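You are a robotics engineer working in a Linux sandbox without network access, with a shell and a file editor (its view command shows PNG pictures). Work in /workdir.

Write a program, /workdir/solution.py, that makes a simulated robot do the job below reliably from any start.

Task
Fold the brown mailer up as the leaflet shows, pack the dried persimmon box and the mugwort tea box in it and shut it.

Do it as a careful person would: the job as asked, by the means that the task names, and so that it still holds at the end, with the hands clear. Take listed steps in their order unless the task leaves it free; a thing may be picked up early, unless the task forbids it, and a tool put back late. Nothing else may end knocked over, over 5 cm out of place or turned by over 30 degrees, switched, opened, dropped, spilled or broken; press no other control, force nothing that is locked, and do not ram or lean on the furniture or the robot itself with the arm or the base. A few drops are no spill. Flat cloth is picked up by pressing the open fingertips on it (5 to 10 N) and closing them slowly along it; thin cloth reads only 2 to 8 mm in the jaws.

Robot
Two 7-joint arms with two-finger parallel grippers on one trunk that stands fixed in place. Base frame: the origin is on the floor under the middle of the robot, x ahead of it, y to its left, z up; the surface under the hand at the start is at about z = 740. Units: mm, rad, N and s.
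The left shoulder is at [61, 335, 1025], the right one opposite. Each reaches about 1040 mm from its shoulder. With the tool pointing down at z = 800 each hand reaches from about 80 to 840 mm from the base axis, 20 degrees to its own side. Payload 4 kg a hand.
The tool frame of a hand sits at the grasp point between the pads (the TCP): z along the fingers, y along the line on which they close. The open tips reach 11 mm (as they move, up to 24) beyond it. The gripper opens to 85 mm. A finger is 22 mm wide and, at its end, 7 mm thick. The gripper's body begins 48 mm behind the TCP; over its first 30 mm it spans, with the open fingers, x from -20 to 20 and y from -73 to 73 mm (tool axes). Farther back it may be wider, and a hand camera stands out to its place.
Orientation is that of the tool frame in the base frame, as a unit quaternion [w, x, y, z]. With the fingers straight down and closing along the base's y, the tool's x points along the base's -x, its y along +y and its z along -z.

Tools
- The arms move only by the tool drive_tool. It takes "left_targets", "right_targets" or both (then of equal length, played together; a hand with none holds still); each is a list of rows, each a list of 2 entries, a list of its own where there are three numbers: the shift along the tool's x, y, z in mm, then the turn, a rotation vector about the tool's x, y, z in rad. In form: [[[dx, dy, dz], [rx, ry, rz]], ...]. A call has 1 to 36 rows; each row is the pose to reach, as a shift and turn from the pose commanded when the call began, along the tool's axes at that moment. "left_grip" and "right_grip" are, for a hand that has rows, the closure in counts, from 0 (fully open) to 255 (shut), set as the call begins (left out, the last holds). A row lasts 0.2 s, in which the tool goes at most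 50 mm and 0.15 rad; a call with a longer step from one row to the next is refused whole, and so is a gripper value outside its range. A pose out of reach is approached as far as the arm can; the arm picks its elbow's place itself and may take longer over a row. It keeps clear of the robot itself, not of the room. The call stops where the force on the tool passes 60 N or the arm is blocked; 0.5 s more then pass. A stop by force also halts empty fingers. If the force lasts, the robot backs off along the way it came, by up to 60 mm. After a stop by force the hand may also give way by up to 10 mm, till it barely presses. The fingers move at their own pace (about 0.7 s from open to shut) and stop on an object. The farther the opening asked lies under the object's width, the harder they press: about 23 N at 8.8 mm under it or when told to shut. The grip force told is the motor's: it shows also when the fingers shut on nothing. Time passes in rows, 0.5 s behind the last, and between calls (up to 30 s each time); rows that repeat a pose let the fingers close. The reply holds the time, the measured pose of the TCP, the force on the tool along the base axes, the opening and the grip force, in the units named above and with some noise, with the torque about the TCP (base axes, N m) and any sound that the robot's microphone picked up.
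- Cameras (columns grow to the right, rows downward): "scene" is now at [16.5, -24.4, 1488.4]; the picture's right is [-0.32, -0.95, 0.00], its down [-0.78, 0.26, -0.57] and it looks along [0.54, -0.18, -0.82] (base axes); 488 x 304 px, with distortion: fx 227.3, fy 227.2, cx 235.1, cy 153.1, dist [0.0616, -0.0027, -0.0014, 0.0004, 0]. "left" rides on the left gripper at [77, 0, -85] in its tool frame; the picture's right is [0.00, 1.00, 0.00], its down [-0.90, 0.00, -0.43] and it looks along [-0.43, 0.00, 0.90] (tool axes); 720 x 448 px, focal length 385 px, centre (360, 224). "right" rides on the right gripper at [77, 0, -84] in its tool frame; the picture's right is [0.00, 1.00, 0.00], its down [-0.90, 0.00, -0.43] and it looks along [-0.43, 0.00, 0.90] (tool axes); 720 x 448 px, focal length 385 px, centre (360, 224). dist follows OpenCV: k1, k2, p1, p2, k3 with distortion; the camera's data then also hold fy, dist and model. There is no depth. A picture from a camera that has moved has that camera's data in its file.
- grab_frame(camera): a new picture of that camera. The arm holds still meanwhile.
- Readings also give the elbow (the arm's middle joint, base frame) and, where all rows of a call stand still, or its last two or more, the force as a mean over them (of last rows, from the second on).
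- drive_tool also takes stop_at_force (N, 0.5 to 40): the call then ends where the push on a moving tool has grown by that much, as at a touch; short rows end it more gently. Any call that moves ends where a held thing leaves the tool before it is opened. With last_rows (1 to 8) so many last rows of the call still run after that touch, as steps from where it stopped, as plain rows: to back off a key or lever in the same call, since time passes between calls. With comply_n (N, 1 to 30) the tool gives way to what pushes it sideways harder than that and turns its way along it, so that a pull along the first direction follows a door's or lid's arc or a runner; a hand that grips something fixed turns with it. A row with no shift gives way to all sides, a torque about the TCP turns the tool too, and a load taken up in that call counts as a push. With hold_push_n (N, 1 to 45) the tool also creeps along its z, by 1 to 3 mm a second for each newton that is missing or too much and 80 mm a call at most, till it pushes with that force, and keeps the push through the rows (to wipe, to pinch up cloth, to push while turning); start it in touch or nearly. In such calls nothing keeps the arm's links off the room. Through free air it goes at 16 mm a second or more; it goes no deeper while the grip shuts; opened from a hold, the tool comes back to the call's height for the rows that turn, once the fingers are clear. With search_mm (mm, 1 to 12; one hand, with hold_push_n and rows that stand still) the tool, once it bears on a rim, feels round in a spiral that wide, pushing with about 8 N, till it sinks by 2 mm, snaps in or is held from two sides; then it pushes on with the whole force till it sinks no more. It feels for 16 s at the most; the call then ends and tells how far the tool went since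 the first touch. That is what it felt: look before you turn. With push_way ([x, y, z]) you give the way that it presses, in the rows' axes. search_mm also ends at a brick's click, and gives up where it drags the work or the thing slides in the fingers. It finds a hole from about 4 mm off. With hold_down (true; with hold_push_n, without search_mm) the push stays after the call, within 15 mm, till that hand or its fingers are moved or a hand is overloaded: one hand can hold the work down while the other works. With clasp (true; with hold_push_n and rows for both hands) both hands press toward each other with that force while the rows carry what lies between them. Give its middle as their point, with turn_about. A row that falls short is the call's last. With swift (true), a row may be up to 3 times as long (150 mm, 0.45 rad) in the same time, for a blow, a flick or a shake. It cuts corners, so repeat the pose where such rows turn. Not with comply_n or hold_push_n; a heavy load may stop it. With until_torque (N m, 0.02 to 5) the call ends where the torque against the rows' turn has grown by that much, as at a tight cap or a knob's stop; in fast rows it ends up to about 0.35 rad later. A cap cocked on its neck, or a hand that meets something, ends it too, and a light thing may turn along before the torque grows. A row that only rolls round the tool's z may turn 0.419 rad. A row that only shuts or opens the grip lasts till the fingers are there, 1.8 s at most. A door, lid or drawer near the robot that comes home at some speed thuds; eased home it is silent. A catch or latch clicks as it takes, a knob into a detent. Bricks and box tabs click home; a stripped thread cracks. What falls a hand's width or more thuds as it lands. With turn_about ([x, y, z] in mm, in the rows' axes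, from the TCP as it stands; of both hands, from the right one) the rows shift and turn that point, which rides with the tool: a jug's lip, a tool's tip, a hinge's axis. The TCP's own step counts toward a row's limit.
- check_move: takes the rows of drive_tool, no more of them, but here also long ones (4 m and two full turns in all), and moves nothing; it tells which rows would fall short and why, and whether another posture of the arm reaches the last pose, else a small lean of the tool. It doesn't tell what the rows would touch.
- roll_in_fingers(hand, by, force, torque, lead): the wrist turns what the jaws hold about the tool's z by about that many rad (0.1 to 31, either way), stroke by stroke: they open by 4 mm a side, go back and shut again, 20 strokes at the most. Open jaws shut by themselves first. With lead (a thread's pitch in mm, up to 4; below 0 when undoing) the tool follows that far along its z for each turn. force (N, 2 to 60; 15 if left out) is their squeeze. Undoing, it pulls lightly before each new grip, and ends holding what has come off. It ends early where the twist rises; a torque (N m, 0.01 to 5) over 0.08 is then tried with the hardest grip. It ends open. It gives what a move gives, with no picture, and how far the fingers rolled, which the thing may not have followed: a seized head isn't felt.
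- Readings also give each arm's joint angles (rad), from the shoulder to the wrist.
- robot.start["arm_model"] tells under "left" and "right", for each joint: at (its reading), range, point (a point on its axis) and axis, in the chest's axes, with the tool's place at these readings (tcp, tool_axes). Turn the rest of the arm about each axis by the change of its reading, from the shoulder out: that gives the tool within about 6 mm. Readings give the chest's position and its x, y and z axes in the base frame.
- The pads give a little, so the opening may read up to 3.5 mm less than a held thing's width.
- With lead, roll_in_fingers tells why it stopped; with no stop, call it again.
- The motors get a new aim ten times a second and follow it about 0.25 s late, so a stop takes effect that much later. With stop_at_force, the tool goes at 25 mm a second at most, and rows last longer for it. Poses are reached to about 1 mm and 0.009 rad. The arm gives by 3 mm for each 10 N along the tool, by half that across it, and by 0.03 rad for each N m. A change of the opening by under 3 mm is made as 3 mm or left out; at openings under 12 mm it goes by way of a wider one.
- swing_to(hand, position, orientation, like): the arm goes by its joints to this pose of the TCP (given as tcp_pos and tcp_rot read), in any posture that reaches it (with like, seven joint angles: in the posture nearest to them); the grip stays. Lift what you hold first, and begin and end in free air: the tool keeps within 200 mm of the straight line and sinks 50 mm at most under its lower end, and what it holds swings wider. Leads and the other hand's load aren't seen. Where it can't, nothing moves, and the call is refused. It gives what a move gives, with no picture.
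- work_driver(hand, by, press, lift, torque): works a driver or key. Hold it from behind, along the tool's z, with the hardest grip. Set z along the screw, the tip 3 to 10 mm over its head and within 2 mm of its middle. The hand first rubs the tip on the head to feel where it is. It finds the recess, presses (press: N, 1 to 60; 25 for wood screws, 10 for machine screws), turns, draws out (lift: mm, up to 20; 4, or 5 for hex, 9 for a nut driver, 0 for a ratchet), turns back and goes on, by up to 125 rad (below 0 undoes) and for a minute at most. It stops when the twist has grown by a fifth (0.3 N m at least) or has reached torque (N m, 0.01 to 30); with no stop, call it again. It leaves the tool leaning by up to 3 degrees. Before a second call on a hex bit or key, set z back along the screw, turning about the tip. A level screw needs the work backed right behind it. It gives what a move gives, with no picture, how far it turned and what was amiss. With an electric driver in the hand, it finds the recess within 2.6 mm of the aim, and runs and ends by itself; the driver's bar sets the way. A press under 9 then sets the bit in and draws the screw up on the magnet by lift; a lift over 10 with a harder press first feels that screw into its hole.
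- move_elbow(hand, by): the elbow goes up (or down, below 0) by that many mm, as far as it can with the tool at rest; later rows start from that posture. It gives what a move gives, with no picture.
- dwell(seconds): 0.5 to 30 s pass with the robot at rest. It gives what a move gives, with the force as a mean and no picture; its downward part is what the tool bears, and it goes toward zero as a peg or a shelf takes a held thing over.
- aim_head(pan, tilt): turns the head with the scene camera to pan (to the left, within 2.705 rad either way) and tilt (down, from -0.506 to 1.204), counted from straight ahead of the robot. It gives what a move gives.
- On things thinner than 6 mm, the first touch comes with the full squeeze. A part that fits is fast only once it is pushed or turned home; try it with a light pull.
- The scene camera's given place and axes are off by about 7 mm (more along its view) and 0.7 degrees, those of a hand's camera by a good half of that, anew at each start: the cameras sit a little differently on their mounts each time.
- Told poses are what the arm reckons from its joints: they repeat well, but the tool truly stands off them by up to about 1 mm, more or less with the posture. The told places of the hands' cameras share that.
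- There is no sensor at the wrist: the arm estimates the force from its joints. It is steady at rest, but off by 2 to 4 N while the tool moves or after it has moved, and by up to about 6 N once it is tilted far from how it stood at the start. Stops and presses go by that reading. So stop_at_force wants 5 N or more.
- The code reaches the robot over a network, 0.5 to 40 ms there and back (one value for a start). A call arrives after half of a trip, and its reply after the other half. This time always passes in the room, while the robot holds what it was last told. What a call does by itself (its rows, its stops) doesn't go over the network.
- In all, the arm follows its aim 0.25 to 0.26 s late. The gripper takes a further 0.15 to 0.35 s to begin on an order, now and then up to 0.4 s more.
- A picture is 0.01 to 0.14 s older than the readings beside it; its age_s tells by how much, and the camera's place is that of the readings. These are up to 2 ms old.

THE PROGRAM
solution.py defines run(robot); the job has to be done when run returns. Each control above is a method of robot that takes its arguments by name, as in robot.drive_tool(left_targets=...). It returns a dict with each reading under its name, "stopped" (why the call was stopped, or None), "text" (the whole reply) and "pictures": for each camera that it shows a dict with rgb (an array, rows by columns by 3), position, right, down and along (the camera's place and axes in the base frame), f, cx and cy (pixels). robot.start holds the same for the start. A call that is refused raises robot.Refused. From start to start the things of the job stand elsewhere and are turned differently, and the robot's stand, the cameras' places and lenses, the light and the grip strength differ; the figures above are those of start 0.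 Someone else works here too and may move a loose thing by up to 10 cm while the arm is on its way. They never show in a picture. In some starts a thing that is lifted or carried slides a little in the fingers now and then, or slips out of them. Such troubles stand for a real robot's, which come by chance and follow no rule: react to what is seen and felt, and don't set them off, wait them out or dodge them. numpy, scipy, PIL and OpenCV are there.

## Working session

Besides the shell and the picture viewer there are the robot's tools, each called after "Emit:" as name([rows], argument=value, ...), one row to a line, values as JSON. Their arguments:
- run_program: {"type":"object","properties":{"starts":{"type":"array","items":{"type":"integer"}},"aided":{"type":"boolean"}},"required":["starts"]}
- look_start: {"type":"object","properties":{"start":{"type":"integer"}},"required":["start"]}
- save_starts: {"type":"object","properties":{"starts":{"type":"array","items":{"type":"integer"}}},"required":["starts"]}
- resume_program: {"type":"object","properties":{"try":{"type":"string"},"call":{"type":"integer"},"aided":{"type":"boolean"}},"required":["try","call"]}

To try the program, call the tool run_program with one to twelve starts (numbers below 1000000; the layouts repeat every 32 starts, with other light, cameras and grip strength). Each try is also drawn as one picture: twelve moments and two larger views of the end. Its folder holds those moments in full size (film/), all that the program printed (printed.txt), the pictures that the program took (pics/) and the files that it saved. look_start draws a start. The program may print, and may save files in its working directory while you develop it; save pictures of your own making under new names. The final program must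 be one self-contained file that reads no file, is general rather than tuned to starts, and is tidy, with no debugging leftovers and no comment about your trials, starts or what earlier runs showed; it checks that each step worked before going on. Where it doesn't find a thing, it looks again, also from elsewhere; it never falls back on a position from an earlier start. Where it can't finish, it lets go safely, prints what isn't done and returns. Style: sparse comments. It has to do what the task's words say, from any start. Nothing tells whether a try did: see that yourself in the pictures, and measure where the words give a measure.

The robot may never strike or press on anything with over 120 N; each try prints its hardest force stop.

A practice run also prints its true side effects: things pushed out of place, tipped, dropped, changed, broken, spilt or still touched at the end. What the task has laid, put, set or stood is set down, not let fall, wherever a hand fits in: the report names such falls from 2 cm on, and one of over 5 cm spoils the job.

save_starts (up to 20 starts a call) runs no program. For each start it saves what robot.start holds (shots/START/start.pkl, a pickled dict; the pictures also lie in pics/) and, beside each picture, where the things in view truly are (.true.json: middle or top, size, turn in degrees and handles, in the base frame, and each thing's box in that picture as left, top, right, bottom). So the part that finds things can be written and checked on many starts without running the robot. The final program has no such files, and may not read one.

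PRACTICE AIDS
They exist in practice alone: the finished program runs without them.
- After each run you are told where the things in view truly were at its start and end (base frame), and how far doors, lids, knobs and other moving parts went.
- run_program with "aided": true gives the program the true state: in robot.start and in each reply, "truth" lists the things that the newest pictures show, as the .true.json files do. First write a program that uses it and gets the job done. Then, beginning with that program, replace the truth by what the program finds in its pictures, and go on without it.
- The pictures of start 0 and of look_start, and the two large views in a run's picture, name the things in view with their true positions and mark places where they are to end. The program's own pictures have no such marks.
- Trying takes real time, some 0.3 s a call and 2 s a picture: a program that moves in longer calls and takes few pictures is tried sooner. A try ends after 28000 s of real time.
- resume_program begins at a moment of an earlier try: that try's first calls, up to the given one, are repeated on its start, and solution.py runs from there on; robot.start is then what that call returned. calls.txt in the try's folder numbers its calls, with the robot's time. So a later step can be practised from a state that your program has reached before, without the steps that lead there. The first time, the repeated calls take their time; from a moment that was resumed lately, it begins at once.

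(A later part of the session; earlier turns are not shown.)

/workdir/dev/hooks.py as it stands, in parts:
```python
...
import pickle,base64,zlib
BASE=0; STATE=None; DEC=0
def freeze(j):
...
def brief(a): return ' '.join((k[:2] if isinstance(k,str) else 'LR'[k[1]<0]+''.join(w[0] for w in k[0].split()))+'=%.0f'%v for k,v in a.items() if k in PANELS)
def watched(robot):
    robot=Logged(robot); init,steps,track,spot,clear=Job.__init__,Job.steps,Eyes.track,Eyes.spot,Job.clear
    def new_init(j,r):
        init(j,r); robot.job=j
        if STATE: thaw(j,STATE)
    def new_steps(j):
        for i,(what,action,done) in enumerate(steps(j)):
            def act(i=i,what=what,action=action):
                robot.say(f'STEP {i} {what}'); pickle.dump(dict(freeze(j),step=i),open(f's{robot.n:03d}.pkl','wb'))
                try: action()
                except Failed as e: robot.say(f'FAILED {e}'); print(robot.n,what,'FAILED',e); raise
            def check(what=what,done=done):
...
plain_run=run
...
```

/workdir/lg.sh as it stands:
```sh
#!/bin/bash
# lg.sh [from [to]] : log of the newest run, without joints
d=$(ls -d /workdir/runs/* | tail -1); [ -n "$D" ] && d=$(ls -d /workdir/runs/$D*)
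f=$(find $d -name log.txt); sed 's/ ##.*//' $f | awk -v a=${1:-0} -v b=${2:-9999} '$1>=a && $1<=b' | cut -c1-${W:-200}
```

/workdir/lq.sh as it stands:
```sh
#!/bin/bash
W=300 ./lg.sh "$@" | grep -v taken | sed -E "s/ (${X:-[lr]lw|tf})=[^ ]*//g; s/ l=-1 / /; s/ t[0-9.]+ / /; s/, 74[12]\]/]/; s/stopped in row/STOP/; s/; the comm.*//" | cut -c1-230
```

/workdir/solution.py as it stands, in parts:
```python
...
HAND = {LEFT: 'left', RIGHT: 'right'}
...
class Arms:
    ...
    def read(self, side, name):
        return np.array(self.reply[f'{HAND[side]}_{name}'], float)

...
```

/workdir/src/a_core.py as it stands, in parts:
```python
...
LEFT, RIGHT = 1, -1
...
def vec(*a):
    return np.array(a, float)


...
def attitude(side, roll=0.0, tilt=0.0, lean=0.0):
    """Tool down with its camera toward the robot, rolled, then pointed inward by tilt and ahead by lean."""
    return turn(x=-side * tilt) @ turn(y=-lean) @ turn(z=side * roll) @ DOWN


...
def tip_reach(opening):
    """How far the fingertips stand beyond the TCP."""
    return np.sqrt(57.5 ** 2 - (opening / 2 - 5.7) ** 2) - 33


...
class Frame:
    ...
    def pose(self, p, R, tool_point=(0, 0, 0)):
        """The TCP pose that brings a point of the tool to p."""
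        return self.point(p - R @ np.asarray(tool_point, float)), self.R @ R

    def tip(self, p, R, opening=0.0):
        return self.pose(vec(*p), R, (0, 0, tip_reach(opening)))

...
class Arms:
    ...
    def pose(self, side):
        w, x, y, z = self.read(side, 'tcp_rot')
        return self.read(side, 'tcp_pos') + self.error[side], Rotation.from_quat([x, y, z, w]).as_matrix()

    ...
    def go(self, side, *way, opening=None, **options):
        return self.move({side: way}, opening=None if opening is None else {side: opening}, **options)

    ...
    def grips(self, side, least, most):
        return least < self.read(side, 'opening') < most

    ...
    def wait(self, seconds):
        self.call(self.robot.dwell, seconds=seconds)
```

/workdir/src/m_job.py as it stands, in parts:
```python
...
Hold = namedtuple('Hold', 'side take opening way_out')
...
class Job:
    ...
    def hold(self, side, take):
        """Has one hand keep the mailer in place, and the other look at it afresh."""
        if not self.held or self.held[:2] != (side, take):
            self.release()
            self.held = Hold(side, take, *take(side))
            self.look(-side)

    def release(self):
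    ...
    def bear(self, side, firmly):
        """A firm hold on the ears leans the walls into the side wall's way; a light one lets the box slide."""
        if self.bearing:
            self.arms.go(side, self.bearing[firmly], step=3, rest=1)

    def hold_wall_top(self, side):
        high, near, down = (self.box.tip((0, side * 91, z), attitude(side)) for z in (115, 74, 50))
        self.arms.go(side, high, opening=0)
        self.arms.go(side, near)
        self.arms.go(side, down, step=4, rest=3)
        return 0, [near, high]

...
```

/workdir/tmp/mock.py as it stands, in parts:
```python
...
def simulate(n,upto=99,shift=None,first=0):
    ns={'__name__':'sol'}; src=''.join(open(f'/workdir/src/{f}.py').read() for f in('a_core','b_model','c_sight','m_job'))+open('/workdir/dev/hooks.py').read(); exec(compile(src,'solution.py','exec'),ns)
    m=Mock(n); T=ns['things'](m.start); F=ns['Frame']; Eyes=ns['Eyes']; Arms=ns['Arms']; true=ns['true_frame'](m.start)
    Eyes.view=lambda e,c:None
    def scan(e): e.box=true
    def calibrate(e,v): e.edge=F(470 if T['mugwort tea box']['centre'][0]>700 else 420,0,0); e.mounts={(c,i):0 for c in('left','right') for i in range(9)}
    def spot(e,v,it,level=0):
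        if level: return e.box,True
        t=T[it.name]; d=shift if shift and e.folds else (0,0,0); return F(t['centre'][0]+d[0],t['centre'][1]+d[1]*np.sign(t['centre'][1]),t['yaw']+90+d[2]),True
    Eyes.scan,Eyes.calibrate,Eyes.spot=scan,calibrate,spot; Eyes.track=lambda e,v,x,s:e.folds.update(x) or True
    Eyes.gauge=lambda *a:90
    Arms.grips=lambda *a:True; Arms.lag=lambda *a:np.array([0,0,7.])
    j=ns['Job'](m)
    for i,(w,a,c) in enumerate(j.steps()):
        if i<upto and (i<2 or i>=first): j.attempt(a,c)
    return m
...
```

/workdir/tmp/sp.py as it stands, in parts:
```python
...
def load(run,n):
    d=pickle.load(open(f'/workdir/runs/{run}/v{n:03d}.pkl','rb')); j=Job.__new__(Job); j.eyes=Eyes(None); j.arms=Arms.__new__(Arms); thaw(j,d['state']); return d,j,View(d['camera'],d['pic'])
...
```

```bash
cd /workdir; cat tmp/sp.py; cat tmp/rect.py; ls runs/056_start46 | head -80; python3 - <<'P'
import pickle
d=pickle.load(open('runs/056_start46/v155.pkl','rb'))
t=d['truth']; t=t.get('things',t) if isinstance(t,dict) else t
for x in t: print(x)
P
```

```text
import sys; sys.path.insert(0,'/workdir/tmp')
from data import *
N=load_ns(); globals().update({k:v for k,v in N.items() if not k.startswith('__')})
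def load(run,n):
    d=pickle.load(open(f'/workdir/runs/{run}/v{n:03d}.pkl','rb')); j=Job.__new__(Job); j.eyes=Eyes(None); j.arms=Arms.__new__(Arms); thaw(j,d['state']); return d,j,View(d['camera'],d['pic'])
if __name__=='__main__':
    ims=[]
    for run,n in(('054_start4',207),('054_start25',213)):
        d,j,v=load(run,n); im=np.ascontiguousarray(d['pic']['rgb'][...,::-1]); ims+=[im,cv2.cvtColor(np.uint8(np.nan_to_num(v.signal['orange'])*255),cv2.COLOR_GRAY2BGR)]
    sheet(ims,2,(720,448))
import cv2,numpy as np,glob,json
def load(f):
    c=json.load(open(f.replace('.png','.json'))); c={k:(np.array(v) if isinstance(v,list) else v) for k,v in c.items()}; c['rgb']=cv2.imread(f)[:,:,::-1]; return c
def proj(c,P):
    d=P-c['position']; z=d@c['along']; x=d@c['right']/z; y=d@c['down']/z
    if 'dist' in c:
        k1,k2,p1,p2,k3=c['dist']; r=x*x+y*y; g=1+k1*r+k2*r*r+k3*r**3
        x,y=x*g+2*p1*x*y+p2*(r+2*x*x),y*g+p1*(r+2*y*y)+2*p2*x*y
    return np.stack([c['cx']+c['f']*x,c['cy']+c.get('fy',c['f'])*y],-1)
def rect(c,o,yaw,xr,yr,s=2,z=742.6):
    X,Y=np.meshgrid(np.arange(xr[1],xr[0],-1/s),np.arange(yr[1],yr[0],-1/s),indexing='ij')
    a=np.radians(yaw); P=np.stack([o[0]+np.cos(a)*X-np.sin(a)*Y,o[1]+np.sin(a)*X+np.cos(a)*Y,X*0+z],-1)
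    uv=proj(c,P).astype(np.float32)-0.5
    return cv2.remap(np.ascontiguousarray(c['rgb'][:,:,::-1]),uv[...,0],uv[...,1],cv2.INTER_CUBIC)
calls.txt
film
film.png
log.txt
pics
printed.txt
s000.pkl
s013.pkl
s031.pkl
s053.pkl
s066.pkl
s080.pkl
s102.pkl
s114.pkl
s134.pkl
s155.pkl
s167.pkl
s175.pkl
s193.pkl
s215.pkl
s237.pkl
s247.pkl
s257.pkl
s275.pkl
s295.pkl
solution.py
v001.pkl
v005.pkl
v006.pkl
v008.pkl
v009.pkl
v011.pkl
v012.pkl
v019.pkl
v025.pkl
v031.pkl
v053.pkl
v058.pkl
v066.pkl
v080.pkl
v088.pkl
v102.pkl
v108.pkl
v114.pkl
v124.pkl
v134.pkl
v155.pkl
v161.pkl
v167.pkl
v175.pkl
v193.pkl
v201.pkl
v203.pkl
v205.pkl
v215.pkl
v223.pkl
v225.pkl
v227.pkl
v237.pkl
v247.pkl
v257.pkl
v265.pkl
v275.pkl
v295.pkl
v303.pkl
v305.pkl
{'name': 'brown mailer', 'centre': [569.0, -6.0, 741.0], 'size': [196.0, 118.0, 3.0], 'yaw': -86.0, 'tilt': 0, 'foot_top_z': [740.0, 743.0]}
{'name': 'dried persimmon box', 'centre': [730.0, 345.0, 750.0], 'size': [120.0, 55.0, 20.0], 'yaw': -90.0, 'tilt': 0, 'foot_top_z': [740.0, 760.0]}
{'name': 'brown mailer inside', 'top': [573.0, -5.0, 743.0], 'size': [152.0, 91.0], 'yaw': -86.0}
{'name': 'mugwort tea box', 'centre': [730.0, -325.0, 749.0], 'size': [100.0, 50.0, 18.0], 'yaw': -90.0, 'tilt': 0, 'foot_top_z': [740.0, 758.0]}
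{'name': 'brown mailer left wall top', 'centre': [563.0, 89.0, 806.0], 'moves': 'turns', 'axis': [1.0, 0.06, 0.0], 'pivot': [563.0, 92.0, 804.0], 'now': 68.7, 'shut_open': [90.0, 0.0]}
{'name': 'brown mailer left inner wall', 'centre': [563.0, 85.0, 776.0], 'handles': [[563.0, 85.0, 753.0]], 'moves': 'turns', 'axis': [1.0, 0.06, 0.0], 'pivot': [563.0, 86.0, 807.0], 'now': 110.0, 'shut_open': [90.0, 0.0]}
{'name': 'brown mailer left outer wall', 'centre': [563.0, 92.0, 773.0], 'moves': 'turns', 'axis': [1.0, 0.06, 0.0], 'pivot': [563.0, 93.0, 741.0], 'now': 90.4, 'shut_open': [90.0, 0.0]}
{'name': 'brown mailer left front ear', 'centre': [526.0, 87.0, 775.0], 'handles': [[547.0, 88.0, 773.0]], 'moves': 'turns', 'axis': [0.12, 0.01, -0.99], 'pivot': [500.0, 85.0, 773.0], 'now': 90.6, 'shut_open': [90.0, 0.0]}
{'name': 'brown mailer left back ear', 'centre': [599.0, 91.0, 775.0], 'handles': [[578.0, 90.0, 773.0]], 'moves': 'turns', 'axis': [0.12, 0.01, 0.99], 'pivot': [626.0, 93.0, 773.0], 'now': 90.6, 'shut_open': [90.0, 0.0]}
{'name': 'brown mailer left lid wing', 'centre': [637.0, 109.0, 861.0], 'handles': [[637.0, 132.0, 873.0]], 'moves': 'turns', 'axis': [0.15, 0.01, 0.99], 'pivot': [638.0, 86.0, 859.0], 'now': 0.1, 'shut_open': [90.0, 0.0]}
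{'name': 'brown mailer lid', 'centre': [644.0, -1.0, 861.0], 'moves': 'turns', 'axis': [0.06, -1.0, 0.0], 'pivot': [635.0, -1.0, 804.0], 'now': -1.2, 'shut_open': [90.0, 0.0]}
{'name': 'brown mailer back wall', 'centre': [632.0, -2.0, 773.0], 'moves': 'turns', 'axis': [0.06, -1.0, 0.0], 'pivot': [628.0, -2.0, 741.0], 'now': 82.9, 'shut_open': [90.0, 0.0]}
{'name': 'brown mailer front wall', 'centre': [506.0, -9.0, 772.0], 'moves': 'turns', 'axis': [-0.06, 1.0, 0.0], 'pivot': [510.0, -9.0, 741.0], 'now': 82.9, 'shut_open': [90.0, 0.0]}
{'name': 'brown mailer tuck flap', 'centre': [656.0, 0.0, 945.0], 'handles': [[659.0, 0.0, 965.0]], 'moves': 'turns', 'axis': [0.06, -1.0, 0.0], 'pivot': [652.0, 0.0, 917.0], 'now': 0.1, 'shut_open': [90.0, 0.0]}
{'name': 'brown mailer right lid wing', 'centre': [650.0, -111.0, 862.0], 'handles': [[652.0, -134.0, 874.0]], 'moves': 'turns', 'axis': [-0.15, -0.01, -0.99], 'pivot': [649.0, -88.0, 859.0], 'now': 2.0, 'shut_open': [90.0, 0.0]}
{'name': 'brown mailer right front ear', 'centre': [538.0, -103.0, 775.0], 'handles': [[559.0, -102.0, 773.0]], 'moves': 'turns', 'axis': [-0.12, -0.01, 0.99], 'pivot': [512.0, -104.0, 774.0], 'now': 89.6, 'shut_open': [90.0, 0.0]}
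```

```bash
cd /workdir; for r in runs/05[346]_start*; do echo "$r $(sed 's/ ##.*//' $r/log.txt | grep -E 'roll_side' | grep -E 'o(9|30)/' | sed -E 's/.* ([LR])\[[^]]*\] F[^o]*(o[0-9\/]*).*/\1 \2 &/' | awk '{s=tolower($1); a="";b=""; for(i=3;i<=NF;i++){ if($i ~ "^"s"iw=") a=substr($i,5); if($i ~ "^"s"wt=") b=substr($i,5)}; printf "%s %s %s/%s; ", $1,$2,a,b}') clicks=$(grep -o click $r/log.txt | wc -l)"; done
```

```text
runs/053_start0  clicks=0
runs/053_start1  clicks=0
runs/053_start12  clicks=0
runs/053_start16  clicks=0
runs/053_start19  clicks=0
runs/053_start26  clicks=0
runs/053_start6  clicks=0
runs/053_start9  clicks=0
runs/054_start1 L o9/23 109/72; L o30/0 105/74; L o30/0 105/74; R o9/19 110/70; R o30/0 100/79; R o30/0 100/79;  clicks=4
runs/054_start12 L o9/37 110/70; L o30/0 107/72; L o30/0 107/72; R o9/30 109/71; R o30/0 100/79; R o30/0 100/79;  clicks=4
runs/054_start17 L o9/32 109/71; L o30/0 104/75; L o30/0 104/75; R o9/25 108/72; R o30/0 100/80; R o30/0 100/80;  clicks=4
runs/054_start25 L o9/37 110/70; L o30/0 108/71; L o30/0 108/71; R o9/31 110/70; R o30/0 100/79; R o30/0 100/79;  clicks=4
runs/054_start3 L o9/40 110/70; L o30/0 102/77; L o30/0 102/77; R o9/16 110/70; R o30/0 100/79; R o30/0 100/79;  clicks=4
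runs/054_start4 L o9/20 110/70; L o30/0 103/76; L o30/0 103/76; R o9/21 109/71; R o30/0 100/80; R o30/0 100/80;  clicks=4
runs/056_start32 L o9/15 109/71; L o30/0 107/72; L o30/0 107/72; R o9/25 109/71; R o30/0 99/80; R o30/0 99/80;  clicks=4
runs/056_start34 L o9/37 111/69; L o30/0 110/69; L o30/0 110/69; R o9/36 110/70; R o30/0 108/70; R o30/0 108/70;  clicks=0
runs/056_start38 L o9/24 109/71; L o30/0 107/72; L o30/0 107/72; R o9/27 108/72; R o30/0 101/79; R o30/0 101/79;  clicks=4
runs/056_start39 R o9/20 111/69;  clicks=0
runs/056_start40 L o9/27 110/70; L o30/0 108/72; L o30/0 108/72; R o9/18 108/72; R o30/0 99/80; R o30/0 99/80;  clicks=4
runs/056_start41 L o9/23 110/70; L o30/0 108/71; L o30/0 108/71; R o9/22 110/70; R o30/0 100/80; R o30/0 100/80;  clicks=4
runs/056_start42 L o9/25 109/72; L o30/0 104/75; L o30/0 104/75; R o9/35 111/69; R o30/0 101/78; R o30/0 101/78;  clicks=4
runs/056_start43 L o9/18 109/71; L o30/0 101/78; L o30/0 101/78; R o9/42 109/71; R o30/0 101/78; R o30/0 101/78;  clicks=4
runs/056_start45 R o30/1 68/91; R o9/16 110/70; R o30/0 109/70; R o30/0 109/70;  clicks=0
runs/056_start46 L o9/17 110/70; L o30/0 110/69; L o30/0 110/69; R o9/14 109/71; R o30/0 104/76; R o30/0 104/76;  clicks=2
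runs/056_start48 L o9/18 110/70; L o30/0 108/71; L o30/0 108/71; R o9/32 108/72; R o30/0 100/80; R o30/0 100/80;  clicks=4
runs/056_start5 L o9/22 110/71; L o30/0 104/75; L o30/0 104/75; R o9/25 108/72; R o30/0 99/80; R o30/0 99/80;  clicks=4
```

```bash
cd /workdir; cat > mk.sh <<'E'
#!/bin/bash
# mk.sh [TRY CALL]... [< extra.py] : dev build
cd /workdir; cat src/[a-z]_*.py dev/hooks.py > solution.py
python3 - "$@" >> solution.py <<'P'
import sys,base64,zlib,glob,re
a=sys.argv[1:]
for t,c in zip(a[::2],a[1::2]):
    f=glob.glob(f'runs/{t}/s{int(c):03d}.pkl')[0]
    tm=[float(m[1]) for l in open(f'runs/{t}/log.txt') if (m:=re.match(rf'{int(c)} \S+ t([\d.]+)',l))]
    print("STATES.append((%d,%r,pickle.loads(zlib.decompress(base64.b64decode(%r)))))"%(int(c),tm[0] if tm else 0,base64.b64encode(zlib.compress(open(f,'rb').read()))))
P
[ -t 0 ] || cat >> solution.py
E
python3 - <<'P'
s=open('/workdir/dev/hooks.py').read()
s=s.replace("BASE=0; STATE=None; DEC=0","BASE=0; STATE=None; DEC=0; STATES=[]")
s=s.replace("def watched(robot):\n","""def watched(robot):
    global BASE,STATE
    if STATES: BASE,_,STATE=min(STATES,key=lambda s:sum(np.linalg.norm(s[2]['aim'][d][0]-s[2]['error'][d]-robot.start[h+'_tcp_pos']) for d,h in HAND.items())+0.2*abs(s[1]-robot.start['time']))
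""")
open('/workdir/dev/hooks.py','w').write(s)
P
D=056_start45 X='[lr]lw|tf|l' ./lq.sh 140 160;  D=056_start39 X='[lr]lw|tf|l' ./lq.sh 136 150; grep -m3 ' t[0-9]' runs/056_start45/log.txt | cut -c1-100
```

```text
140 roll_side:957 L[-0.0 80.2 24.7] F[2 -3 2] o42/1 bw=86 fw=86 lbe=90 lfe=90 liw=44 low=89 lwt=97 rbe=91 rfe=91 M[516, -5] 3 0 
141 roll_side:957 L[0.2 82.7 13.6] F[-1 -1 2] o36/1 bw=86 fw=86 lbe=89 lfe=89 liw=54 low=89 lwt=98 rbe=91 rfe=91 M[516, -5] 3 0 
142 roll_side:957 L[0.8 85.4 10.2] F[0 -3 2] o31/1 bw=86 fw=86 lbe=89 lfe=89 liw=60 low=89 lwt=98 rbe=91 rfe=91 M[516, -5] 3 0 
143 release:724 R[1.4 -97.7 65.8] F[-1 -1 0] o60/0 bw=86 fw=86 lbe=89 lfe=89 liw=60 low=89 lwt=98 rbe=89 rfe=90 M[516, -4] 3 0 
144 release:725 R[-17.7 -191.9 175.4] F[0 0 1] o60/0 bw=86 fw=86 lbe=89 lfe=89 liw=60 low=89 lwt=98 rbe=89 rfe=90 M[516, -4] 3 0 
145 release:726 R[-30.4 -205.3 195.1] F[2 0 0] o0/16 bw=86 fw=86 lbe=90 lfe=90 liw=60 low=89 lwt=98 rbe=89 rfe=90 M[516, -4] 3 0 
146 roll_side:959 L[0.6 94.8 10.9] F[0 0 3] o21/16 bw=84 fw=84 lbe=89 lfe=89 liw=85 low=89 lwt=82 rbe=89 rfe=90 M[515, 1] 3 0 
146 >> FAILED the inner wall does not go home
147 clear:618 L[0.5 94.7 10.6] F[1 -2 2] o18/15 bw=83 fw=83 lbe=89 lfe=89 liw=94 low=89 lwt=77 rbe=89 rfe=90 M[515, -1] 3 0 STOP 2 (left hand): the force on the tool changed by as much as was asked
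148 clear:619 L[0.2 94.8 10.3] F[0 -2 0] o28/0 bw=83 fw=83 lbe=89 lfe=89 liw=96 low=89 lwt=75 rbe=89 rfe=90 M[515, -1] 3 0 
149 clear:621 L[0.2 95.4 50.5] F[1 -1 1] o28/0 bw=83 fw=83 lbe=89 lfe=89 liw=96 low=89 lwt=75 rbe=89 M[515, -1] 3 0 
150 withdraw:628 L[-0.1 278.2 127.7] F[0 0 0] o28/0 lbe=89 lfe=89 liw=96 low=89 lwt=75 rbe=89 rfe=90 M[515, -1] 3 0 
151 withdraw:629 L[82.1 326.2 230.0] F[1 -1 0] o28/0 bw=83 fw=83 lwt=75 rbe=89 rfe=90 M[515, -1] 3 0 
152 clear:621 R[-40.1 -222.3 230.7] F[1 -2 1] o0/16 fw=83 lbe=89 lwt=75 rbe=89 rfe=90 M[515, -1] 3 0 
153 withdraw:628 R[-40.6 -270.3 230.1] F[0 -1 1] o0/16 lbe=89 liw=96 low=89 lwt=75 rbe=89 rfe=90 M[515, -1] 3 0 
154 withdraw:629 R[45.6 -333.2 229.3] F[0 -1 0] o0/16 lbe=89 liw=96 low=89 lwt=75 rbe=89 rfe=90 M[515, -1] 3 0 
155 look:653 R[-30.5 -204.6 194.0] F[0 -2 1] o0/16 bw=83 fw=83 lwt=75 rbe=89 rfe=90 M[515, -1] 3 0 
156 >> track True err[1.4, 0.2, -0.5] ba=85 fr=88 Lt=93 Li=87 Lo=89
156 >> STEP 9 raise the right wall
157 hold_wall_to:767 L[-0.0 90.4 114.9] F[-2 -1 2] o0/15 bw=83 fw=83 lbe=89 lfe=89 liw=96 low=89 lwt=75 rbe=89 M[515, -1] 3 0 
158 hold_wall_to:768 L[0.0 91.2 73.9] F[0 0 0] o0/14 bw=83 fw=83 lbe=89 lfe=89 liw=96 low=89 lwt=75 rbe=89 M[515, -1] 3 0 
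159 hold_wall_to:769 L[1.2 90.4 64.6] F[-5 1 27] o0/14 bw=83 fw=83 lbe=89 lfe=89 liw=95 low=89 lwt=76 rbe=89 M[516, -1] 3 0 
160 look:653 R[-30.7 -205.0 194.8] F[1 -1 1] o0/17 bw=83 fw=83 lbe=89 lfe=89 liw=95 low=89 lwt=76 rbe=89 M[516, -1] 3 0 
136 roll_side:957 L[0.0 85.3 9.0] F[1 -2 1] o31/0 bw=87 fw=88 lbe=90 lfe=90 liw=59 low=90 lwt=99 rbe=88 rfe=90 M[515, -3] 3 0 
137 release:724 R[2.1 -96.7 66.1] F[0 0 2] o61/0 bw=87 fw=87 lbe=90 lfe=90 liw=59 low=90 lwt=99 rbe=88 rfe=89 M[516, -2] 3 0 
138 release:725 R[-17.8 -190.7 175.7] F[0 2 1] o61/0 bw=86 fw=87 lbe=90 lfe=90 liw=59 low=90 lwt=99 rbe=88 rfe=89 M[515, -2] 3 0 
139 release:726 R[-30.0 -205.1 195.2] F[0 0 2] o0/15 bw=86 fw=87 lbe=90 lfe=90 liw=59 low=90 lwt=99 rbe=88 rfe=89 M[515, -2] 3 0 
140 roll_side:959 L[0.3 95.9 10.6] F[3 -4 2] o14/13 bw=83 fw=83 lbe=90 lfe=90 liw=104 low=90 lwt=71 rbe=88 rfe=89 M[516, -1] 3 0 
140 >> FAILED the inner wall does not go home
141 clear:619 L[-0.2 94.9 10.2] F[2 -2 0] o24/0 bw=83 fw=83 lbe=90 lfe=90 liw=106 low=90 lwt=70 rbe=88 rfe=89 M[515, -2] 3 0 
142 clear:621 L[-0.1 94.7 50.6] F[3 -1 -2] o24/0 bw=83 fw=83 lbe=90 lfe=90 liw=106 low=90 lwt=70 rfe=89 M[515, -2] 3 0 
143 withdraw:628 L[-0.6 280.3 126.2] F[3 -2 -1] o24/0 lbe=90 lfe=90 liw=106 low=90 lwt=70 rbe=88 rfe=89 M[515, -2] 3 0 
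144 withdraw:629 L[81.9 326.3 230.0] F[2 -2 0] o24/0 bw=83 fw=83 lwt=70 rbe=88 rfe=89 M[515, -2] 3 0 
145 clear:621 R[-40.4 -221.1 230.3] F[-1 0 2] o0/15 fw=83 lbe=90 lwt=70 rbe=88 rfe=89 M[515, -2] 3 0 
146 withdraw:628 R[-40.4 -270.2 230.1] F[-1 0 3] o0/16 lbe=90 liw=106 low=90 lwt=70 rbe=88 rfe=89 M[515, -2] 3 0 
147 withdraw:629 R[47.5 -332.5 229.9] F[-1 -1 1] o0/16 lbe=90 liw=106 low=90 lwt=70 rbe=88 rfe=89 M[515, -2] 3 0 
148 look:653 R[-30.1 -206.2 195.0] F[-1 -2 1] o0/15 bw=83 fw=83 lwt=70 rbe=88 rfe=89 M[515, -2] 3 0 
149 >> track True err[1.2, -1.0, -0.6] ba=85 fr=88 Lt=93 Li=87 Lo=89
149 >> STEP 9 raise the right wall
150 hold_wall_to:767 L[-0.0 90.6 115.2] F[3 -2 0] o0/16 bw=83 fw=83 lbe=90 lfe=90 liw=106 low=90 lwt=70 rbe=88 M[515, -2] 3 0 
2 survey:678 t20.3 R[60.0 -330.0 243.1] F[0 0 1] o85/0  M[582, -52, 741] -1 0  ## [-0.037, 0.38, -0.
3 survey:678 t32.7 L[60.1 329.9 243.1] F[-2 0 1] o85/0  M[582, -52, 741] -1 0  ## [0.164, 0.682, 0.0
4 survey:679 t34.5 L[60.2 330.0 230.2] F[-2 0 1] o0/16 R[60.1 -330.0 230.0] F[0 0 0] o0/16  M[582, -
```

```bash
cd /workdir; cat > run1.py <<'E'
DEC=1
def roll_side(self, side):
    self.hold(-side, self.hold_ears if side == LEFT else self.hold_wall_top)
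    arms, box, clicks = self.arms, self.box, self.arms.clicks

    def pad(y, z, opening, tilt=0.0, roll=0.0):
        return box.pose(vec(0, side * y, z), attitude(side, roll, tilt), (0, -side * opening / 2, tip_reach(opening)))

    arms.go(side, box.tip((0, side * 235, 140), attitude(side, 60, 10)), pad(180, 115, 66, 10, 20),
            pad(160, 90, 66, 10, 15), opening=66)
    arms.go(side, pad(118, 86, 66, 10, 5), pad(98, 85, 66, 10), pad(78, 78, 66, 10), step=8)
    self.bear(-side, False)
    arms.go(side, pad(60, 65, 66, 5), pad(50, 52, 66), step=8)
    for y, z in ((53, 38), (60, 24), (65, 13), (70, 9)):
        arms.go(side, pad(y, z, 101 - y), opening=101 - y, step=5, rest=1)
    self.release()
    arms.go(side, pad(90, 10, 9.5), opening=0, step=2.5, rest=3)
    for _ in range(8):
        if arms.grips(side, 5, 10.5): break
        arms.wait(1)
    arms.go(side, pad(90, 6, 9.5), step=2, rest=2)
    arms.go(side, pad(90, 3, 9.5), step=2, rest=2)
    arms.wait(1)
    arms.go(side, pad(90, 3, 9.5), opening=16, rest=2)
    arms.go(side, pad(90, 6, 9.5), opening=30, rest=2)
    arms.go(side, box.tip((0, side * 95, 90), attitude(side)), step=25)
    self.held = Hold(side, self.hold_wall_top, *self.hold_wall_top(side))
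    raise SystemExit
Job.roll_side=roll_side
def run(robot):
    try: plain_run(watched(robot))
    except SystemExit: pass
E
./mk.sh 056_start45 134 056_start34 122 056_start46 134 < run1.py; python3 -c "import solution"
```

```text
(no output)
```

Emit:
resume_program(try="056_start45", call=134, aided=true)

```text
start 45: the program ran to its end; ended at 367 s after 23 calls; force stops 0; side effects: parcel left roll is still touched; picture: runs/057_start45/film.png
truly, at the start (base frame, mm): brown mailer middle [582.0, -52.0, 741.0], turned -91.0 degrees; dried persimmon box middle [680.0, 295.0, 750.0], turned -90.0 degrees; brown mailer inside top [586.0, -52.0, 743.0], turned -91.0 degrees; mugwort tea box middle [677.0, -338.0, 749.0], turned -88.0 degrees; brown mailer right inner wall middle [578.0, -252.0, 741.0], turned to 0.0 degrees (shut 90.0, open 0.0); brown mailer right wall top middle [579.0, -217.0, 741.0], turned to 0.0 degrees (shut 90.0, open 0.0); brown mailer right front ear middle [490.0, -172.0, 741.0], turned to -0.0 degrees (shut 90.0, open 0.0); brown mailer right outer wall middle [579.0, -182.0, 741.0], turned to -0.0 degrees (shut 90.0, open 0.0); brown mailer right back ear middle [669.0, -175.0, 741.0], turned to 0.0 degrees (shut 90.0, open 0.0); brown mailer left front ear middle [495.0, 70.0, 741.0], turned to -0.0 degrees (shut 90.0, open 0.0); brown mailer front wall middle [491.0, -51.0, 741.0], turned to 0.0 degrees (shut 90.0, open 0.0); brown mailer left wall top middle [585.0, 112.0, 741.0], turned to 0.0 degrees (shut 90.0, open 0.0); brown mailer left inner wall middle [585.0, 147.0, 741.0], turned to 0.0 degrees (shut 90.0, open 0.0); brown mailer left outer wall middle [584.0, 78.0, 741.0], turned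 to -0.0 degrees (shut 90.0, open 0.0); brown mailer right lid wing middle [760.0, -166.0, 741.0], turned to 0.0 degrees (shut 90.0, open 0.0); brown mailer back wall middle [672.0, -54.0, 741.0], turned to -0.0 degrees (shut 90.0, open 0.0)
truly, at the end (base frame, mm): brown mailer middle [516.0, -5.0, 741.0], turned -87.0 degrees; dried persimmon box middle [680.0, 295.0, 750.0], turned -90.0 degrees; brown mailer inside top [520.0, -4.0, 743.0], turned -87.0 degrees; mugwort tea box middle [677.0, -338.0, 749.0], turned -88.0 degrees; brown mailer left wall top middle [511.0, 90.0, 805.0], turned to 82.8 degrees (shut 90.0, open 0.0); brown mailer left inner wall middle [511.0, 86.0, 774.0], turned to 96.5 degrees (shut 90.0, open 0.0); brown mailer left outer wall middle [511.0, 93.0, 773.0], turned to 90.4 degrees (shut 90.0, open 0.0); brown mailer left back ear middle [547.0, 92.0, 774.0], turned to 90.0 degrees (shut 90.0, open 0.0); brown mailer left front ear middle [475.0, 88.0, 774.0], turned to 90.0 degrees (shut 90.0, open 0.0); brown mailer left lid wing middle [584.0, 110.0, 862.0], turned to 0.1 degrees (shut 90.0, open 0.0); brown mailer lid middle [590.0, 0.0, 861.0], turned to -1.1 degrees (shut 90.0, open 0.0); brown mailer back wall middle [579.0, -1.0, 773.0], turned to 83.6 degrees (shut 90.0, open 0.0); brown mailer front wall middle [454.0, -8.0, 773.0], turned to 83.6 degrees (shut 90.0, open 0.0); brown mailer tuck flap middle [601.0, 0.0, 946.0], turned to 0.1 degrees (shut 90.0, open 0.0); brown mailer right lid wing middle [595.0, -111.0, 862.0], turned to 2.0 degrees (shut 90.0, open 0.0); brown mailer right front ear middle [486.0, -102.0, 774.0], turned to 89.7 degrees (shut 90.0, open 0.0)
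truly, parts that move: brown mailer right inner wall turns from 90 (shut) to 0 (open) degrees: 0 at the start, 0 to 0.1 on the way, 0 at the end; brown mailer right wall top turns from 90 (shut) to 0 (open) degrees: 0 at the start, 0 to 0.5 on the way, 0 at the end; brown mailer right front ear turns from 90 (shut) to 0 (open) degrees: -0 at the start, -0 to 158.3 on the way, 89.7 at the end; brown mailer right outer wall turns from 90 (shut) to 0 (open) degrees: -0 at the start, -0 to 0.1 on the way, 0 at the end; brown mailer right back ear turns from 90 (shut) to 0 (open) degrees: 0 at the start, -0.1 to 155.9 on the way, 88.8 at the end; brown mailer left front ear turns from 90 (shut) to 0 (open) degrees: -0 at the start, -0 to 152 on the way, 90 at the end; brown mailer front wall turns from 90 (shut) to 0 (open) degrees: 0 at the start, 0 to 130.5 on the way, 83.6 at the end; brown mailer left wall top turns from 90 (shut) to 0 (open) degrees: 0 at the start, -0.1 to 98.8 on the way, 82.8 at the end
```

Emit:
resume_program(try="056_start34", call=122, aided=true)

```text
start 34: the program ran to its end; ended at 348 s after 21 calls; force stops 0; side effects: parcel left roll is still touched; parcel left inner is still touched; picture: runs/058_start34/film.png
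truly, at the start (base frame, mm): brown mailer middle [534.0, -104.0, 741.0], turned -72.0 degrees; dried persimmon box middle [680.0, 245.0, 750.0], turned -90.0 degrees; brown mailer inside top [538.0, -103.0, 743.0], turned -72.0 degrees; mugwort tea box middle [680.0, -425.0, 749.0], turned -90.0 degrees; brown mailer left inner wall middle [471.0, 85.0, 741.0], turned to 0.0 degrees (shut 90.0, open 0.0); brown mailer left wall top middle [482.0, 53.0, 741.0], turned to 0.0 degrees (shut 90.0, open 0.0); brown mailer left outer wall middle [493.0, 20.0, 741.0], turned to -0.0 degrees (shut 90.0, open 0.0); brown mailer left front ear middle [411.0, -17.0, 741.0], turned to -0.0 degrees (shut 90.0, open 0.0); brown mailer left back ear middle [580.0, 39.0, 741.0], turned to 0.0 degrees (shut 90.0, open 0.0); brown mailer right front ear middle [487.0, -247.0, 741.0], turned to -0.0 degrees (shut 90.0, open 0.0); brown mailer right wall top middle [586.0, -260.0, 741.0], turned to 0.0 degrees (shut 90.0, open 0.0); brown mailer right inner wall middle [596.0, -293.0, 741.0], turned to 0.0 degrees (shut 90.0, open 0.0); brown mailer right outer wall middle [575.0, -227.0, 741.0], turned to -0.0 degrees (shut 90.0, open 0.0); brown mailer front wall middle [448.0, -132.0, 741.0], turned to 0.0 degrees (shut 90.0, open 0.0); brown mailer left lid wing middle [670.0, 58.0, 741.0], turned to 0.0 degrees (shut 90.0, open 0.0); brown mailer back wall middle [620.0, -75.0, 741.0], turned to -0.0 degrees (shut 90.0, open 0.0)
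truly, at the end (base frame, mm): brown mailer middle [516.0, -14.0, 741.0], turned -87.0 degrees; dried persimmon box middle [680.0, 245.0, 750.0], turned -90.0 degrees; brown mailer inside top [520.0, -14.0, 743.0], turned -87.0 degrees; mugwort tea box middle [680.0, -425.0, 749.0], turned -90.0 degrees; brown mailer left wall top middle [511.0, 80.0, 805.0], turned to 83.2 degrees (shut 90.0, open 0.0); brown mailer left inner wall middle [512.0, 77.0, 774.0], turned to 96.1 degrees (shut 90.0, open 0.0); brown mailer left outer wall middle [511.0, 84.0, 773.0], turned to 90.4 degrees (shut 90.0, open 0.0); brown mailer left back ear middle [547.0, 82.0, 774.0], turned to 90.1 degrees (shut 90.0, open 0.0); brown mailer left front ear middle [475.0, 79.0, 774.0], turned to 90.1 degrees (shut 90.0, open 0.0); brown mailer left lid wing middle [591.0, 100.0, 860.0], turned to -1.0 degrees (shut 90.0, open 0.0); brown mailer back wall middle [578.0, -11.0, 773.0], turned to 83.7 degrees (shut 90.0, open 0.0); brown mailer front wall middle [453.0, -17.0, 773.0], turned to 83.7 degrees (shut 90.0, open 0.0); brown mailer lid middle [595.0, -10.0, 860.0], turned to -7.6 degrees (shut 90.0, open 0.0); brown mailer tuck flap middle [616.0, -9.0, 943.0], turned to 0.1 degrees (shut 90.0, open 0.0); brown mailer right lid wing middle [600.0, -121.0, 861.0], turned to 1.7 degrees (shut 90.0, open 0.0); brown mailer right front ear middle [484.0, -110.0, 774.0], turned to 90.1 degrees (shut 90.0, open 0.0)
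truly, parts that move: brown mailer left inner wall turns from 90 (shut) to 0 (open) degrees: 0 at the start, 0 to 110 on the way, 96.1 at the end; brown mailer left wall top turns from 90 (shut) to 0 (open) degrees: 0 at the start, -0.2 to 99 on the way, 83.2 at the end; brown mailer left outer wall turns from 90 (shut) to 0 (open) degrees: -0 at the start, -0.1 to 90.4 on the way, 90.4 at the end; brown mailer left front ear turns from 90 (shut) to 0 (open) degrees: -0 at the start, -0 to 153.9 on the way, 90.1 at the end; brown mailer left back ear turns from 90 (shut) to 0 (open) degrees: 0 at the start, -1.2 to 150.7 on the way, 90.1 at the end; brown mailer right front ear turns from 90 (shut) to 0 (open) degrees: -0 at the start, -0 to 157.8 on the way, 90.1 at the end; brown mailer right wall top turns from 90 (shut) to 0 (open) degrees: 0 at the start, 0 to 0.5 on the way, 0.4 at the end; brown mailer right inner wall turns from 90 (shut) to 0 (open) degrees: 0 at the start, 0 to 0.1 on the way, 0.1 at the end
```

```bash
cd /workdir; ls runs | tail -3; for d in $(ls runs | tail -2); do D=$d X='[lr]lw|tf|l|r[bf]e' ./lq.sh | tail -n +11; done
```

```text
056_start5
057_start45
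058_start34
144 release:725 R[-17.9 -191.5 175.6] F[-1 -1 0] o60/0 bw=85.8 fw=85.8 lbe=89.5 lfe=89.5 liw=59.3 low=89.7 lwt=97.6 M[516, -4] 4 0 
145 release:726 R[-30.7 -205.9 195.3] F[2 -2 0] o0/15 bw=85.9 fw=85.8 lbe=89.5 lfe=89.5 liw=59.2 low=89.8 lwt=97.6 M[516, -3] 4 0 
146 roll_side:1252 L[0.3 95.0 10.8] F[-2 0 3] o21/17 bw=83.5 fw=83.5 lbe=89.4 lfe=89.4 liw=85.9 low=89.0 lwt=81.8 M[516, 1] 3 0 
147 roll_side:1255 L[0.5 95.0 10.9] F[0 0 4] o15/14 R[-30.5 -205.5 195.0] F[2 -2 0] o0/15 bw=82.8 fw=82.7 lbe=89.4 lfe=89.4 liw=102.6 low=89.5 lwt=71.5 M[516, -2] 3 0 
148 roll_side:1255 L[0.5 94.9 10.7] F[0 -4 1] o9/15 R[-30.5 -205.6 195.0] F[2 -2 0] o0/16 bw=82.8 fw=82.8 lbe=89.6 lfe=89.6 liw=110.0 low=89.9 lwt=70.1 M[516, -5] 3 0 
149 roll_side:1256 L[0.7 94.9 10.6] F[-2 -2 9] o9/15 bw=82.9 fw=82.8 lbe=89.6 lfe=89.6 liw=109.8 low=89.9 lwt=70.3 M[516, -5] 3 0 
150 roll_side:1257 L[0.7 94.9 10.6] F[-2 -1 14] o9/15 bw=82.9 fw=82.9 lbe=89.6 lfe=89.6 liw=109.5 low=90.0 lwt=70.6 M[516, -5] 3 0 
151 roll_side:1258 L[0.7 94.8 10.5] F[-2 -1 14] o9/15 R[-30.7 -205.6 195.1] F[2 -2 0] o0/16 bw=82.9 fw=82.9 lbe=89.6 lfe=89.6 liw=109.1 low=90.0 lwt=71.0 M[516, -5] 3 0 
152 roll_side:1259 L[0.8 94.9 10.6] F[0 -2 0] o16/0 bw=82.9 fw=82.9 lbe=89.6 lfe=89.6 liw=107.6 low=90.0 lwt=71.4 M[516, -5] 3 0 
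153 roll_side:1260 L[0.0 95.7 7.2] F[-2 -1 0] o30/0 bw=82.9 fw=82.9 lbe=89.6 lfe=89.6 liw=107.6 low=90.0 lwt=71.4 M[516, -5] 3 0 
154 roll_side:1261 L[-0.1 95.8 91.1] F[-1 -2 0] o30/0 bw=82.9 fw=82.9 lbe=89.6 lfe=89.6 liw=107.6 low=90.0 lwt=71.4 M[516, -5] 3 0 
155 hold_wall_to:767 L[0.2 91.3 115.2] F[0 1 0] o0/16 bw=82.9 fw=82.9 lbe=89.6 lfe=89.6 liw=107.6 low=90.0 lwt=71.4 M[516, -5] 3 0 
156 hold_wall_to:768 L[0.3 90.3 74.7] F[0 0 1] o0/16 bw=82.9 fw=82.9 lbe=89.6 lfe=89.6 liw=107.6 low=90.0 lwt=71.4 M[516, -5] 3 0 
157 hold_wall_to:769 L[0.4 90.5 64.9] F[-6 2 29] o0/17 bw=83.6 fw=83.6 lbe=90.0 lfe=90.0 liw=96.6 low=90.4 lwt=82.7 M[516, -5] 3 0 heard: click, click
132 release:725 R[-17.3 -192.5 175.4] F[0 0 -1] o60/0 bw=88.6 fw=87.3 lbe=89.5 lfe=89.4 liw=59.9 low=89.1 lwt=98.2 M[515, -13] 3 0 
133 release:726 R[-30.7 -205.2 194.7] F[-1 0 -1] o0/29 bw=88.5 fw=87.2 lbe=89.5 lfe=89.5 liw=59.9 low=89.2 lwt=98.2 M[515, -13] 3 0 
134 roll_side:1252 L[0.4 95.2 10.7] F[-1 0 7] o9/37 bw=84.0 fw=83.1 lbe=89.6 lfe=89.6 liw=110.0 low=90.0 lwt=70.1 M[515, -14] 3 0 
135 roll_side:1256 L[0.5 94.6 10.6] F[-4 0 11] o9/37 bw=84.0 fw=83.1 lbe=89.6 lfe=89.6 liw=109.8 low=90.0 lwt=70.3 M[516, -14] 3 0 
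136 roll_side:1257 L[0.6 94.5 10.6] F[-3 1 17] o9/37 bw=84.0 fw=83.1 lbe=89.6 lfe=89.6 liw=109.5 low=90.0 lwt=70.6 M[516, -15] 3 0 
137 roll_side:1258 L[0.7 94.5 10.6] F[-3 0 15] o9/37 R[-29.8 -205.0 195.0] F[-2 0 -1] o0/30 bw=84.0 fw=83.1 lbe=89.6 lfe=89.6 liw=109.4 low=90.0 lwt=70.8 M[516, -15] 3 0 
138 roll_side:1259 L[0.3 94.8 10.6] F[-1 -1 2] o16/0 bw=83.1 fw=83.0 lbe=89.5 lfe=89.5 liw=106.4 low=89.9 lwt=72.7 M[515, -14] 3 0 
139 roll_side:1260 L[0.4 94.7 6.7] F[-1 -1 2] o30/0 bw=83.1 fw=83.0 lbe=89.5 lfe=89.5 liw=106.4 low=89.9 lwt=72.7 M[515, -14] 3 0 
140 roll_side:1261 L[-0.2 95.7 89.8] F[0 0 1] o30/0 bw=83.1 fw=83.0 lbe=89.5 lfe=89.5 liw=106.4 low=89.9 lwt=72.7 M[515, -14] 3 0 
141 hold_wall_to:767 L[0.1 91.5 115.1] F[-1 0 2] o0/28 bw=83.1 fw=83.0 lbe=89.5 lfe=89.5 liw=106.4 low=89.9 lwt=72.7 M[515, -14] 3 0 
142 hold_wall_to:768 L[-0.6 91.3 74.5] F[1 0 3] o0/28 bw=83.1 fw=83.0 lbe=89.5 lfe=89.5 liw=106.4 low=89.9 lwt=72.7 M[515, -14] 3 0 
143 hold_wall_to:769 L[0.3 88.4 64.2] F[-4 2 27] o0/29 bw=83.7 fw=83.7 lbe=90.2 lfe=90.2 liw=96.3 low=90.4 lwt=83.0 M[516, -14] 3 0 heard: click, click
```

```bash
cd /workdir; python3 - <<'P'
s=open('run1.py').read()
a=s.index("    arms.go(side, pad(90, 6, 9.5), step=2"); b=s.index("    arms.go(side, box.tip((0, side * 95, 90)")
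s=s[:a]+"""    arms.go(side, pad(90, -8, 9.5), step=3, rest=2)
    arms.wait(2)
    arms.wait(2)
    arms.wait(2)
    arms.go(side, pad(90, 9, 9.5), step=4)
    arms.go(side, pad(90, 9, 9.5), opening=30, rest=2)
"""+s[b:]
open('run1.py','w').write(s)
P
./mk.sh 056_start45 134 056_start34 122 056_start46 134 < run1.py
```

```text
(no output)
```

Emit:
resume_program(try="056_start45", call=134, aided=true)

```text
start 45: the program ran to its end; ended at 373 s after 24 calls; force stops 0; side effects: parcel left roll is still touched; picture: runs/059_start45/film.png
truly, at the start (base frame, mm): brown mailer middle [582.0, -52.0, 741.0], turned -91.0 degrees; dried persimmon box middle [680.0, 295.0, 750.0], turned -90.0 degrees; brown mailer inside top [586.0, -52.0, 743.0], turned -91.0 degrees; mugwort tea box middle [677.0, -338.0, 749.0], turned -88.0 degrees; brown mailer right inner wall middle [578.0, -252.0, 741.0], turned to 0.0 degrees (shut 90.0, open 0.0); brown mailer right wall top middle [579.0, -217.0, 741.0], turned to 0.0 degrees (shut 90.0, open 0.0); brown mailer right front ear middle [490.0, -172.0, 741.0], turned to -0.0 degrees (shut 90.0, open 0.0); brown mailer right outer wall middle [579.0, -182.0, 741.0], turned to -0.0 degrees (shut 90.0, open 0.0); brown mailer right back ear middle [669.0, -175.0, 741.0], turned to 0.0 degrees (shut 90.0, open 0.0); brown mailer left front ear middle [495.0, 70.0, 741.0], turned to -0.0 degrees (shut 90.0, open 0.0); brown mailer front wall middle [491.0, -51.0, 741.0], turned to 0.0 degrees (shut 90.0, open 0.0); brown mailer left wall top middle [585.0, 112.0, 741.0], turned to 0.0 degrees (shut 90.0, open 0.0); brown mailer left inner wall middle [585.0, 147.0, 741.0], turned to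 0.0 degrees (shut 90.0, open 0.0); brown mailer left outer wall middle [584.0, 78.0, 741.0], turned to -0.0 degrees (shut 90.0, open 0.0); brown mailer right lid wing middle [760.0, -166.0, 741.0], turned to 0.0 degrees (shut 90.0, open 0.0); brown mailer back wall middle [672.0, -54.0, 741.0], turned to -0.0 degrees (shut 90.0, open 0.0)
truly, at the end (base frame, mm): brown mailer middle [514.0, -5.0, 741.0], turned -87.0 degrees; dried persimmon box middle [680.0, 295.0, 750.0], turned -90.0 degrees; brown mailer inside top [518.0, -5.0, 743.0], turned -87.0 degrees; mugwort tea box middle [677.0, -338.0, 749.0], turned -88.0 degrees; brown mailer left wall top middle [509.0, 89.0, 804.0], turned to 94.1 degrees (shut 90.0, open 0.0); brown mailer left inner wall middle [509.0, 86.0, 773.0], turned to 86.3 degrees (shut 90.0, open 0.0); brown mailer left outer wall middle [509.0, 93.0, 773.0], turned to 90.4 degrees (shut 90.0, open 0.0); brown mailer left back ear middle [543.0, 91.0, 773.0], turned to 90.0 degrees (shut 90.0, open 0.0); brown mailer left front ear middle [475.0, 88.0, 773.0], turned to 90.0 degrees (shut 90.0, open 0.0); brown mailer left lid wing middle [573.0, 108.0, 862.0], turned to 0.1 degrees (shut 90.0, open 0.0); brown mailer lid middle [579.0, -2.0, 862.0], turned to -0.9 degrees (shut 90.0, open 0.0); brown mailer back wall middle [574.0, -2.0, 773.0], turned to 87.6 degrees (shut 90.0, open 0.0); brown mailer front wall middle [454.0, -8.0, 773.0], turned to 87.6 degrees (shut 90.0, open 0.0); brown mailer tuck flap middle [584.0, -2.0, 947.0], turned to 0.1 degrees (shut 90.0, open 0.0); brown mailer right lid wing middle [584.0, -112.0, 863.0], turned to 2.0 degrees (shut 90.0, open 0.0); brown mailer right back ear middle [553.0,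 -99.0, 773.0], turned to 89.2 degrees (shut 90.0, open 0.0)
truly, parts that move: brown mailer right inner wall turns from 90 (shut) to 0 (open) degrees: 0 at the start, 0 to 0.2 on the way, 0.2 at the end; brown mailer right wall top turns from 90 (shut) to 0 (open) degrees: 0 at the start, 0 to 0 on the way, 0 at the end; brown mailer right front ear turns from 90 (shut) to 0 (open) degrees: -0 at the start, -0 to 92 on the way, 89.7 at the end; brown mailer right outer wall turns from 90 (shut) to 0 (open) degrees: -0 at the start, -0 to 0.1 on the way, 0 at the end; brown mailer right back ear turns from 90 (shut) to 0 (open) degrees: 0 at the start, 0 to 91.4 on the way, 89.2 at the end; brown mailer left front ear turns from 90 (shut) to 0 (open) degrees: -0 at the start, -0 to 90 on the way, 90 at the end; brown mailer front wall turns from 90 (shut) to 0 (open) degrees: 0 at the start, 0 to 92.1 on the way, 87.6 at the end; brown mailer left wall top turns from 90 (shut) to 0 (open) degrees: 0 at the start, 0 to 97.8 on the way, 94.1 at the end
```

Emit:
resume_program(try="056_start34", call=122, aided=true)

```text
start 34: the program ran to its end; ended at 352 s after 22 calls; force stops 0; side effects: parcel left roll is still touched; picture: runs/060_start34/film.png
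truly, at the start (base frame, mm): brown mailer middle [534.0, -104.0, 741.0], turned -72.0 degrees; dried persimmon box middle [680.0, 245.0, 750.0], turned -90.0 degrees; brown mailer inside top [538.0, -103.0, 743.0], turned -72.0 degrees; mugwort tea box middle [680.0, -425.0, 749.0], turned -90.0 degrees; brown mailer left inner wall middle [471.0, 85.0, 741.0], turned to 0.0 degrees (shut 90.0, open 0.0); brown mailer left wall top middle [482.0, 53.0, 741.0], turned to 0.0 degrees (shut 90.0, open 0.0); brown mailer left outer wall middle [493.0, 20.0, 741.0], turned to -0.0 degrees (shut 90.0, open 0.0); brown mailer left front ear middle [411.0, -17.0, 741.0], turned to -0.0 degrees (shut 90.0, open 0.0); brown mailer left back ear middle [580.0, 39.0, 741.0], turned to 0.0 degrees (shut 90.0, open 0.0); brown mailer right front ear middle [487.0, -247.0, 741.0], turned to -0.0 degrees (shut 90.0, open 0.0); brown mailer right wall top middle [586.0, -260.0, 741.0], turned to 0.0 degrees (shut 90.0, open 0.0); brown mailer right inner wall middle [596.0, -293.0, 741.0], turned to 0.0 degrees (shut 90.0, open 0.0); brown mailer right outer wall middle [575.0, -227.0, 741.0], turned to -0.0 degrees (shut 90.0, open 0.0); brown mailer front wall middle [448.0, -132.0, 741.0], turned to 0.0 degrees (shut 90.0, open 0.0); brown mailer left lid wing middle [670.0, 58.0, 741.0], turned to 0.0 degrees (shut 90.0, open 0.0); brown mailer back wall middle [620.0, -75.0, 741.0], turned to -0.0 degrees (shut 90.0, open 0.0)
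truly, at the end (base frame, mm): brown mailer middle [516.0, -14.0, 741.0], turned -87.0 degrees; dried persimmon box middle [680.0, 245.0, 750.0], turned -90.0 degrees; brown mailer inside top [520.0, -14.0, 743.0], turned -87.0 degrees; mugwort tea box middle [680.0, -425.0, 749.0], turned -90.0 degrees; brown mailer left wall top middle [512.0, 80.0, 804.0], turned to 94.1 degrees (shut 90.0, open 0.0); brown mailer left inner wall middle [512.0, 78.0, 773.0], turned to 86.3 degrees (shut 90.0, open 0.0); brown mailer left outer wall middle [512.0, 84.0, 773.0], turned to 90.4 degrees (shut 90.0, open 0.0); brown mailer left back ear middle [546.0, 82.0, 773.0], turned to 90.0 degrees (shut 90.0, open 0.0); brown mailer left front ear middle [478.0, 79.0, 773.0], turned to 90.0 degrees (shut 90.0, open 0.0); brown mailer left lid wing middle [583.0, 100.0, 862.0], turned to -0.9 degrees (shut 90.0, open 0.0); brown mailer lid middle [587.0, -11.0, 861.0], turned to -7.4 degrees (shut 90.0, open 0.0); brown mailer back wall middle [576.0, -11.0, 773.0], turned to 87.6 degrees (shut 90.0, open 0.0); brown mailer front wall middle [456.0, -17.0, 773.0], turned to 87.6 degrees (shut 90.0, open 0.0); brown mailer tuck flap middle [602.0, -10.0, 945.0], turned to 0.1 degrees (shut 90.0, open 0.0); brown mailer right lid wing middle [592.0, -121.0, 862.0], turned to 1.7 degrees (shut 90.0, open 0.0); brown mailer right front ear middle [486.0, -110.0, 773.0], turned to 89.7 degrees (shut 90.0, open 0.0)
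truly, parts that move: brown mailer left inner wall turns from 90 (shut) to 0 (open) degrees: 0 at the start, 0 to 109.8 on the way, 86.3 at the end; brown mailer left wall top turns from 90 (shut) to 0 (open) degrees: 0 at the start, 0 to 98.3 on the way, 94.1 at the end; brown mailer left outer wall turns from 90 (shut) to 0 (open) degrees: -0 at the start, -0 to 90.4 on the way, 90.4 at the end; brown mailer left front ear turns from 90 (shut) to 0 (open) degrees: -0 at the start, -0 to 90 on the way, 90 at the end; brown mailer left back ear turns from 90 (shut) to 0 (open) degrees: 0 at the start, 0 to 90 on the way, 90 at the end; brown mailer right front ear turns from 90 (shut) to 0 (open) degrees: -0 at the start, -0 to 91.6 on the way, 89.7 at the end; brown mailer right wall top turns from 90 (shut) to 0 (open) degrees: 0 at the start, 0 to 0.4 on the way, 0.4 at the end; brown mailer right inner wall turns from 90 (shut) to 0 (open) degrees: 0 at the start, 0 to 0.1 on the way, 0.1 at the end
```

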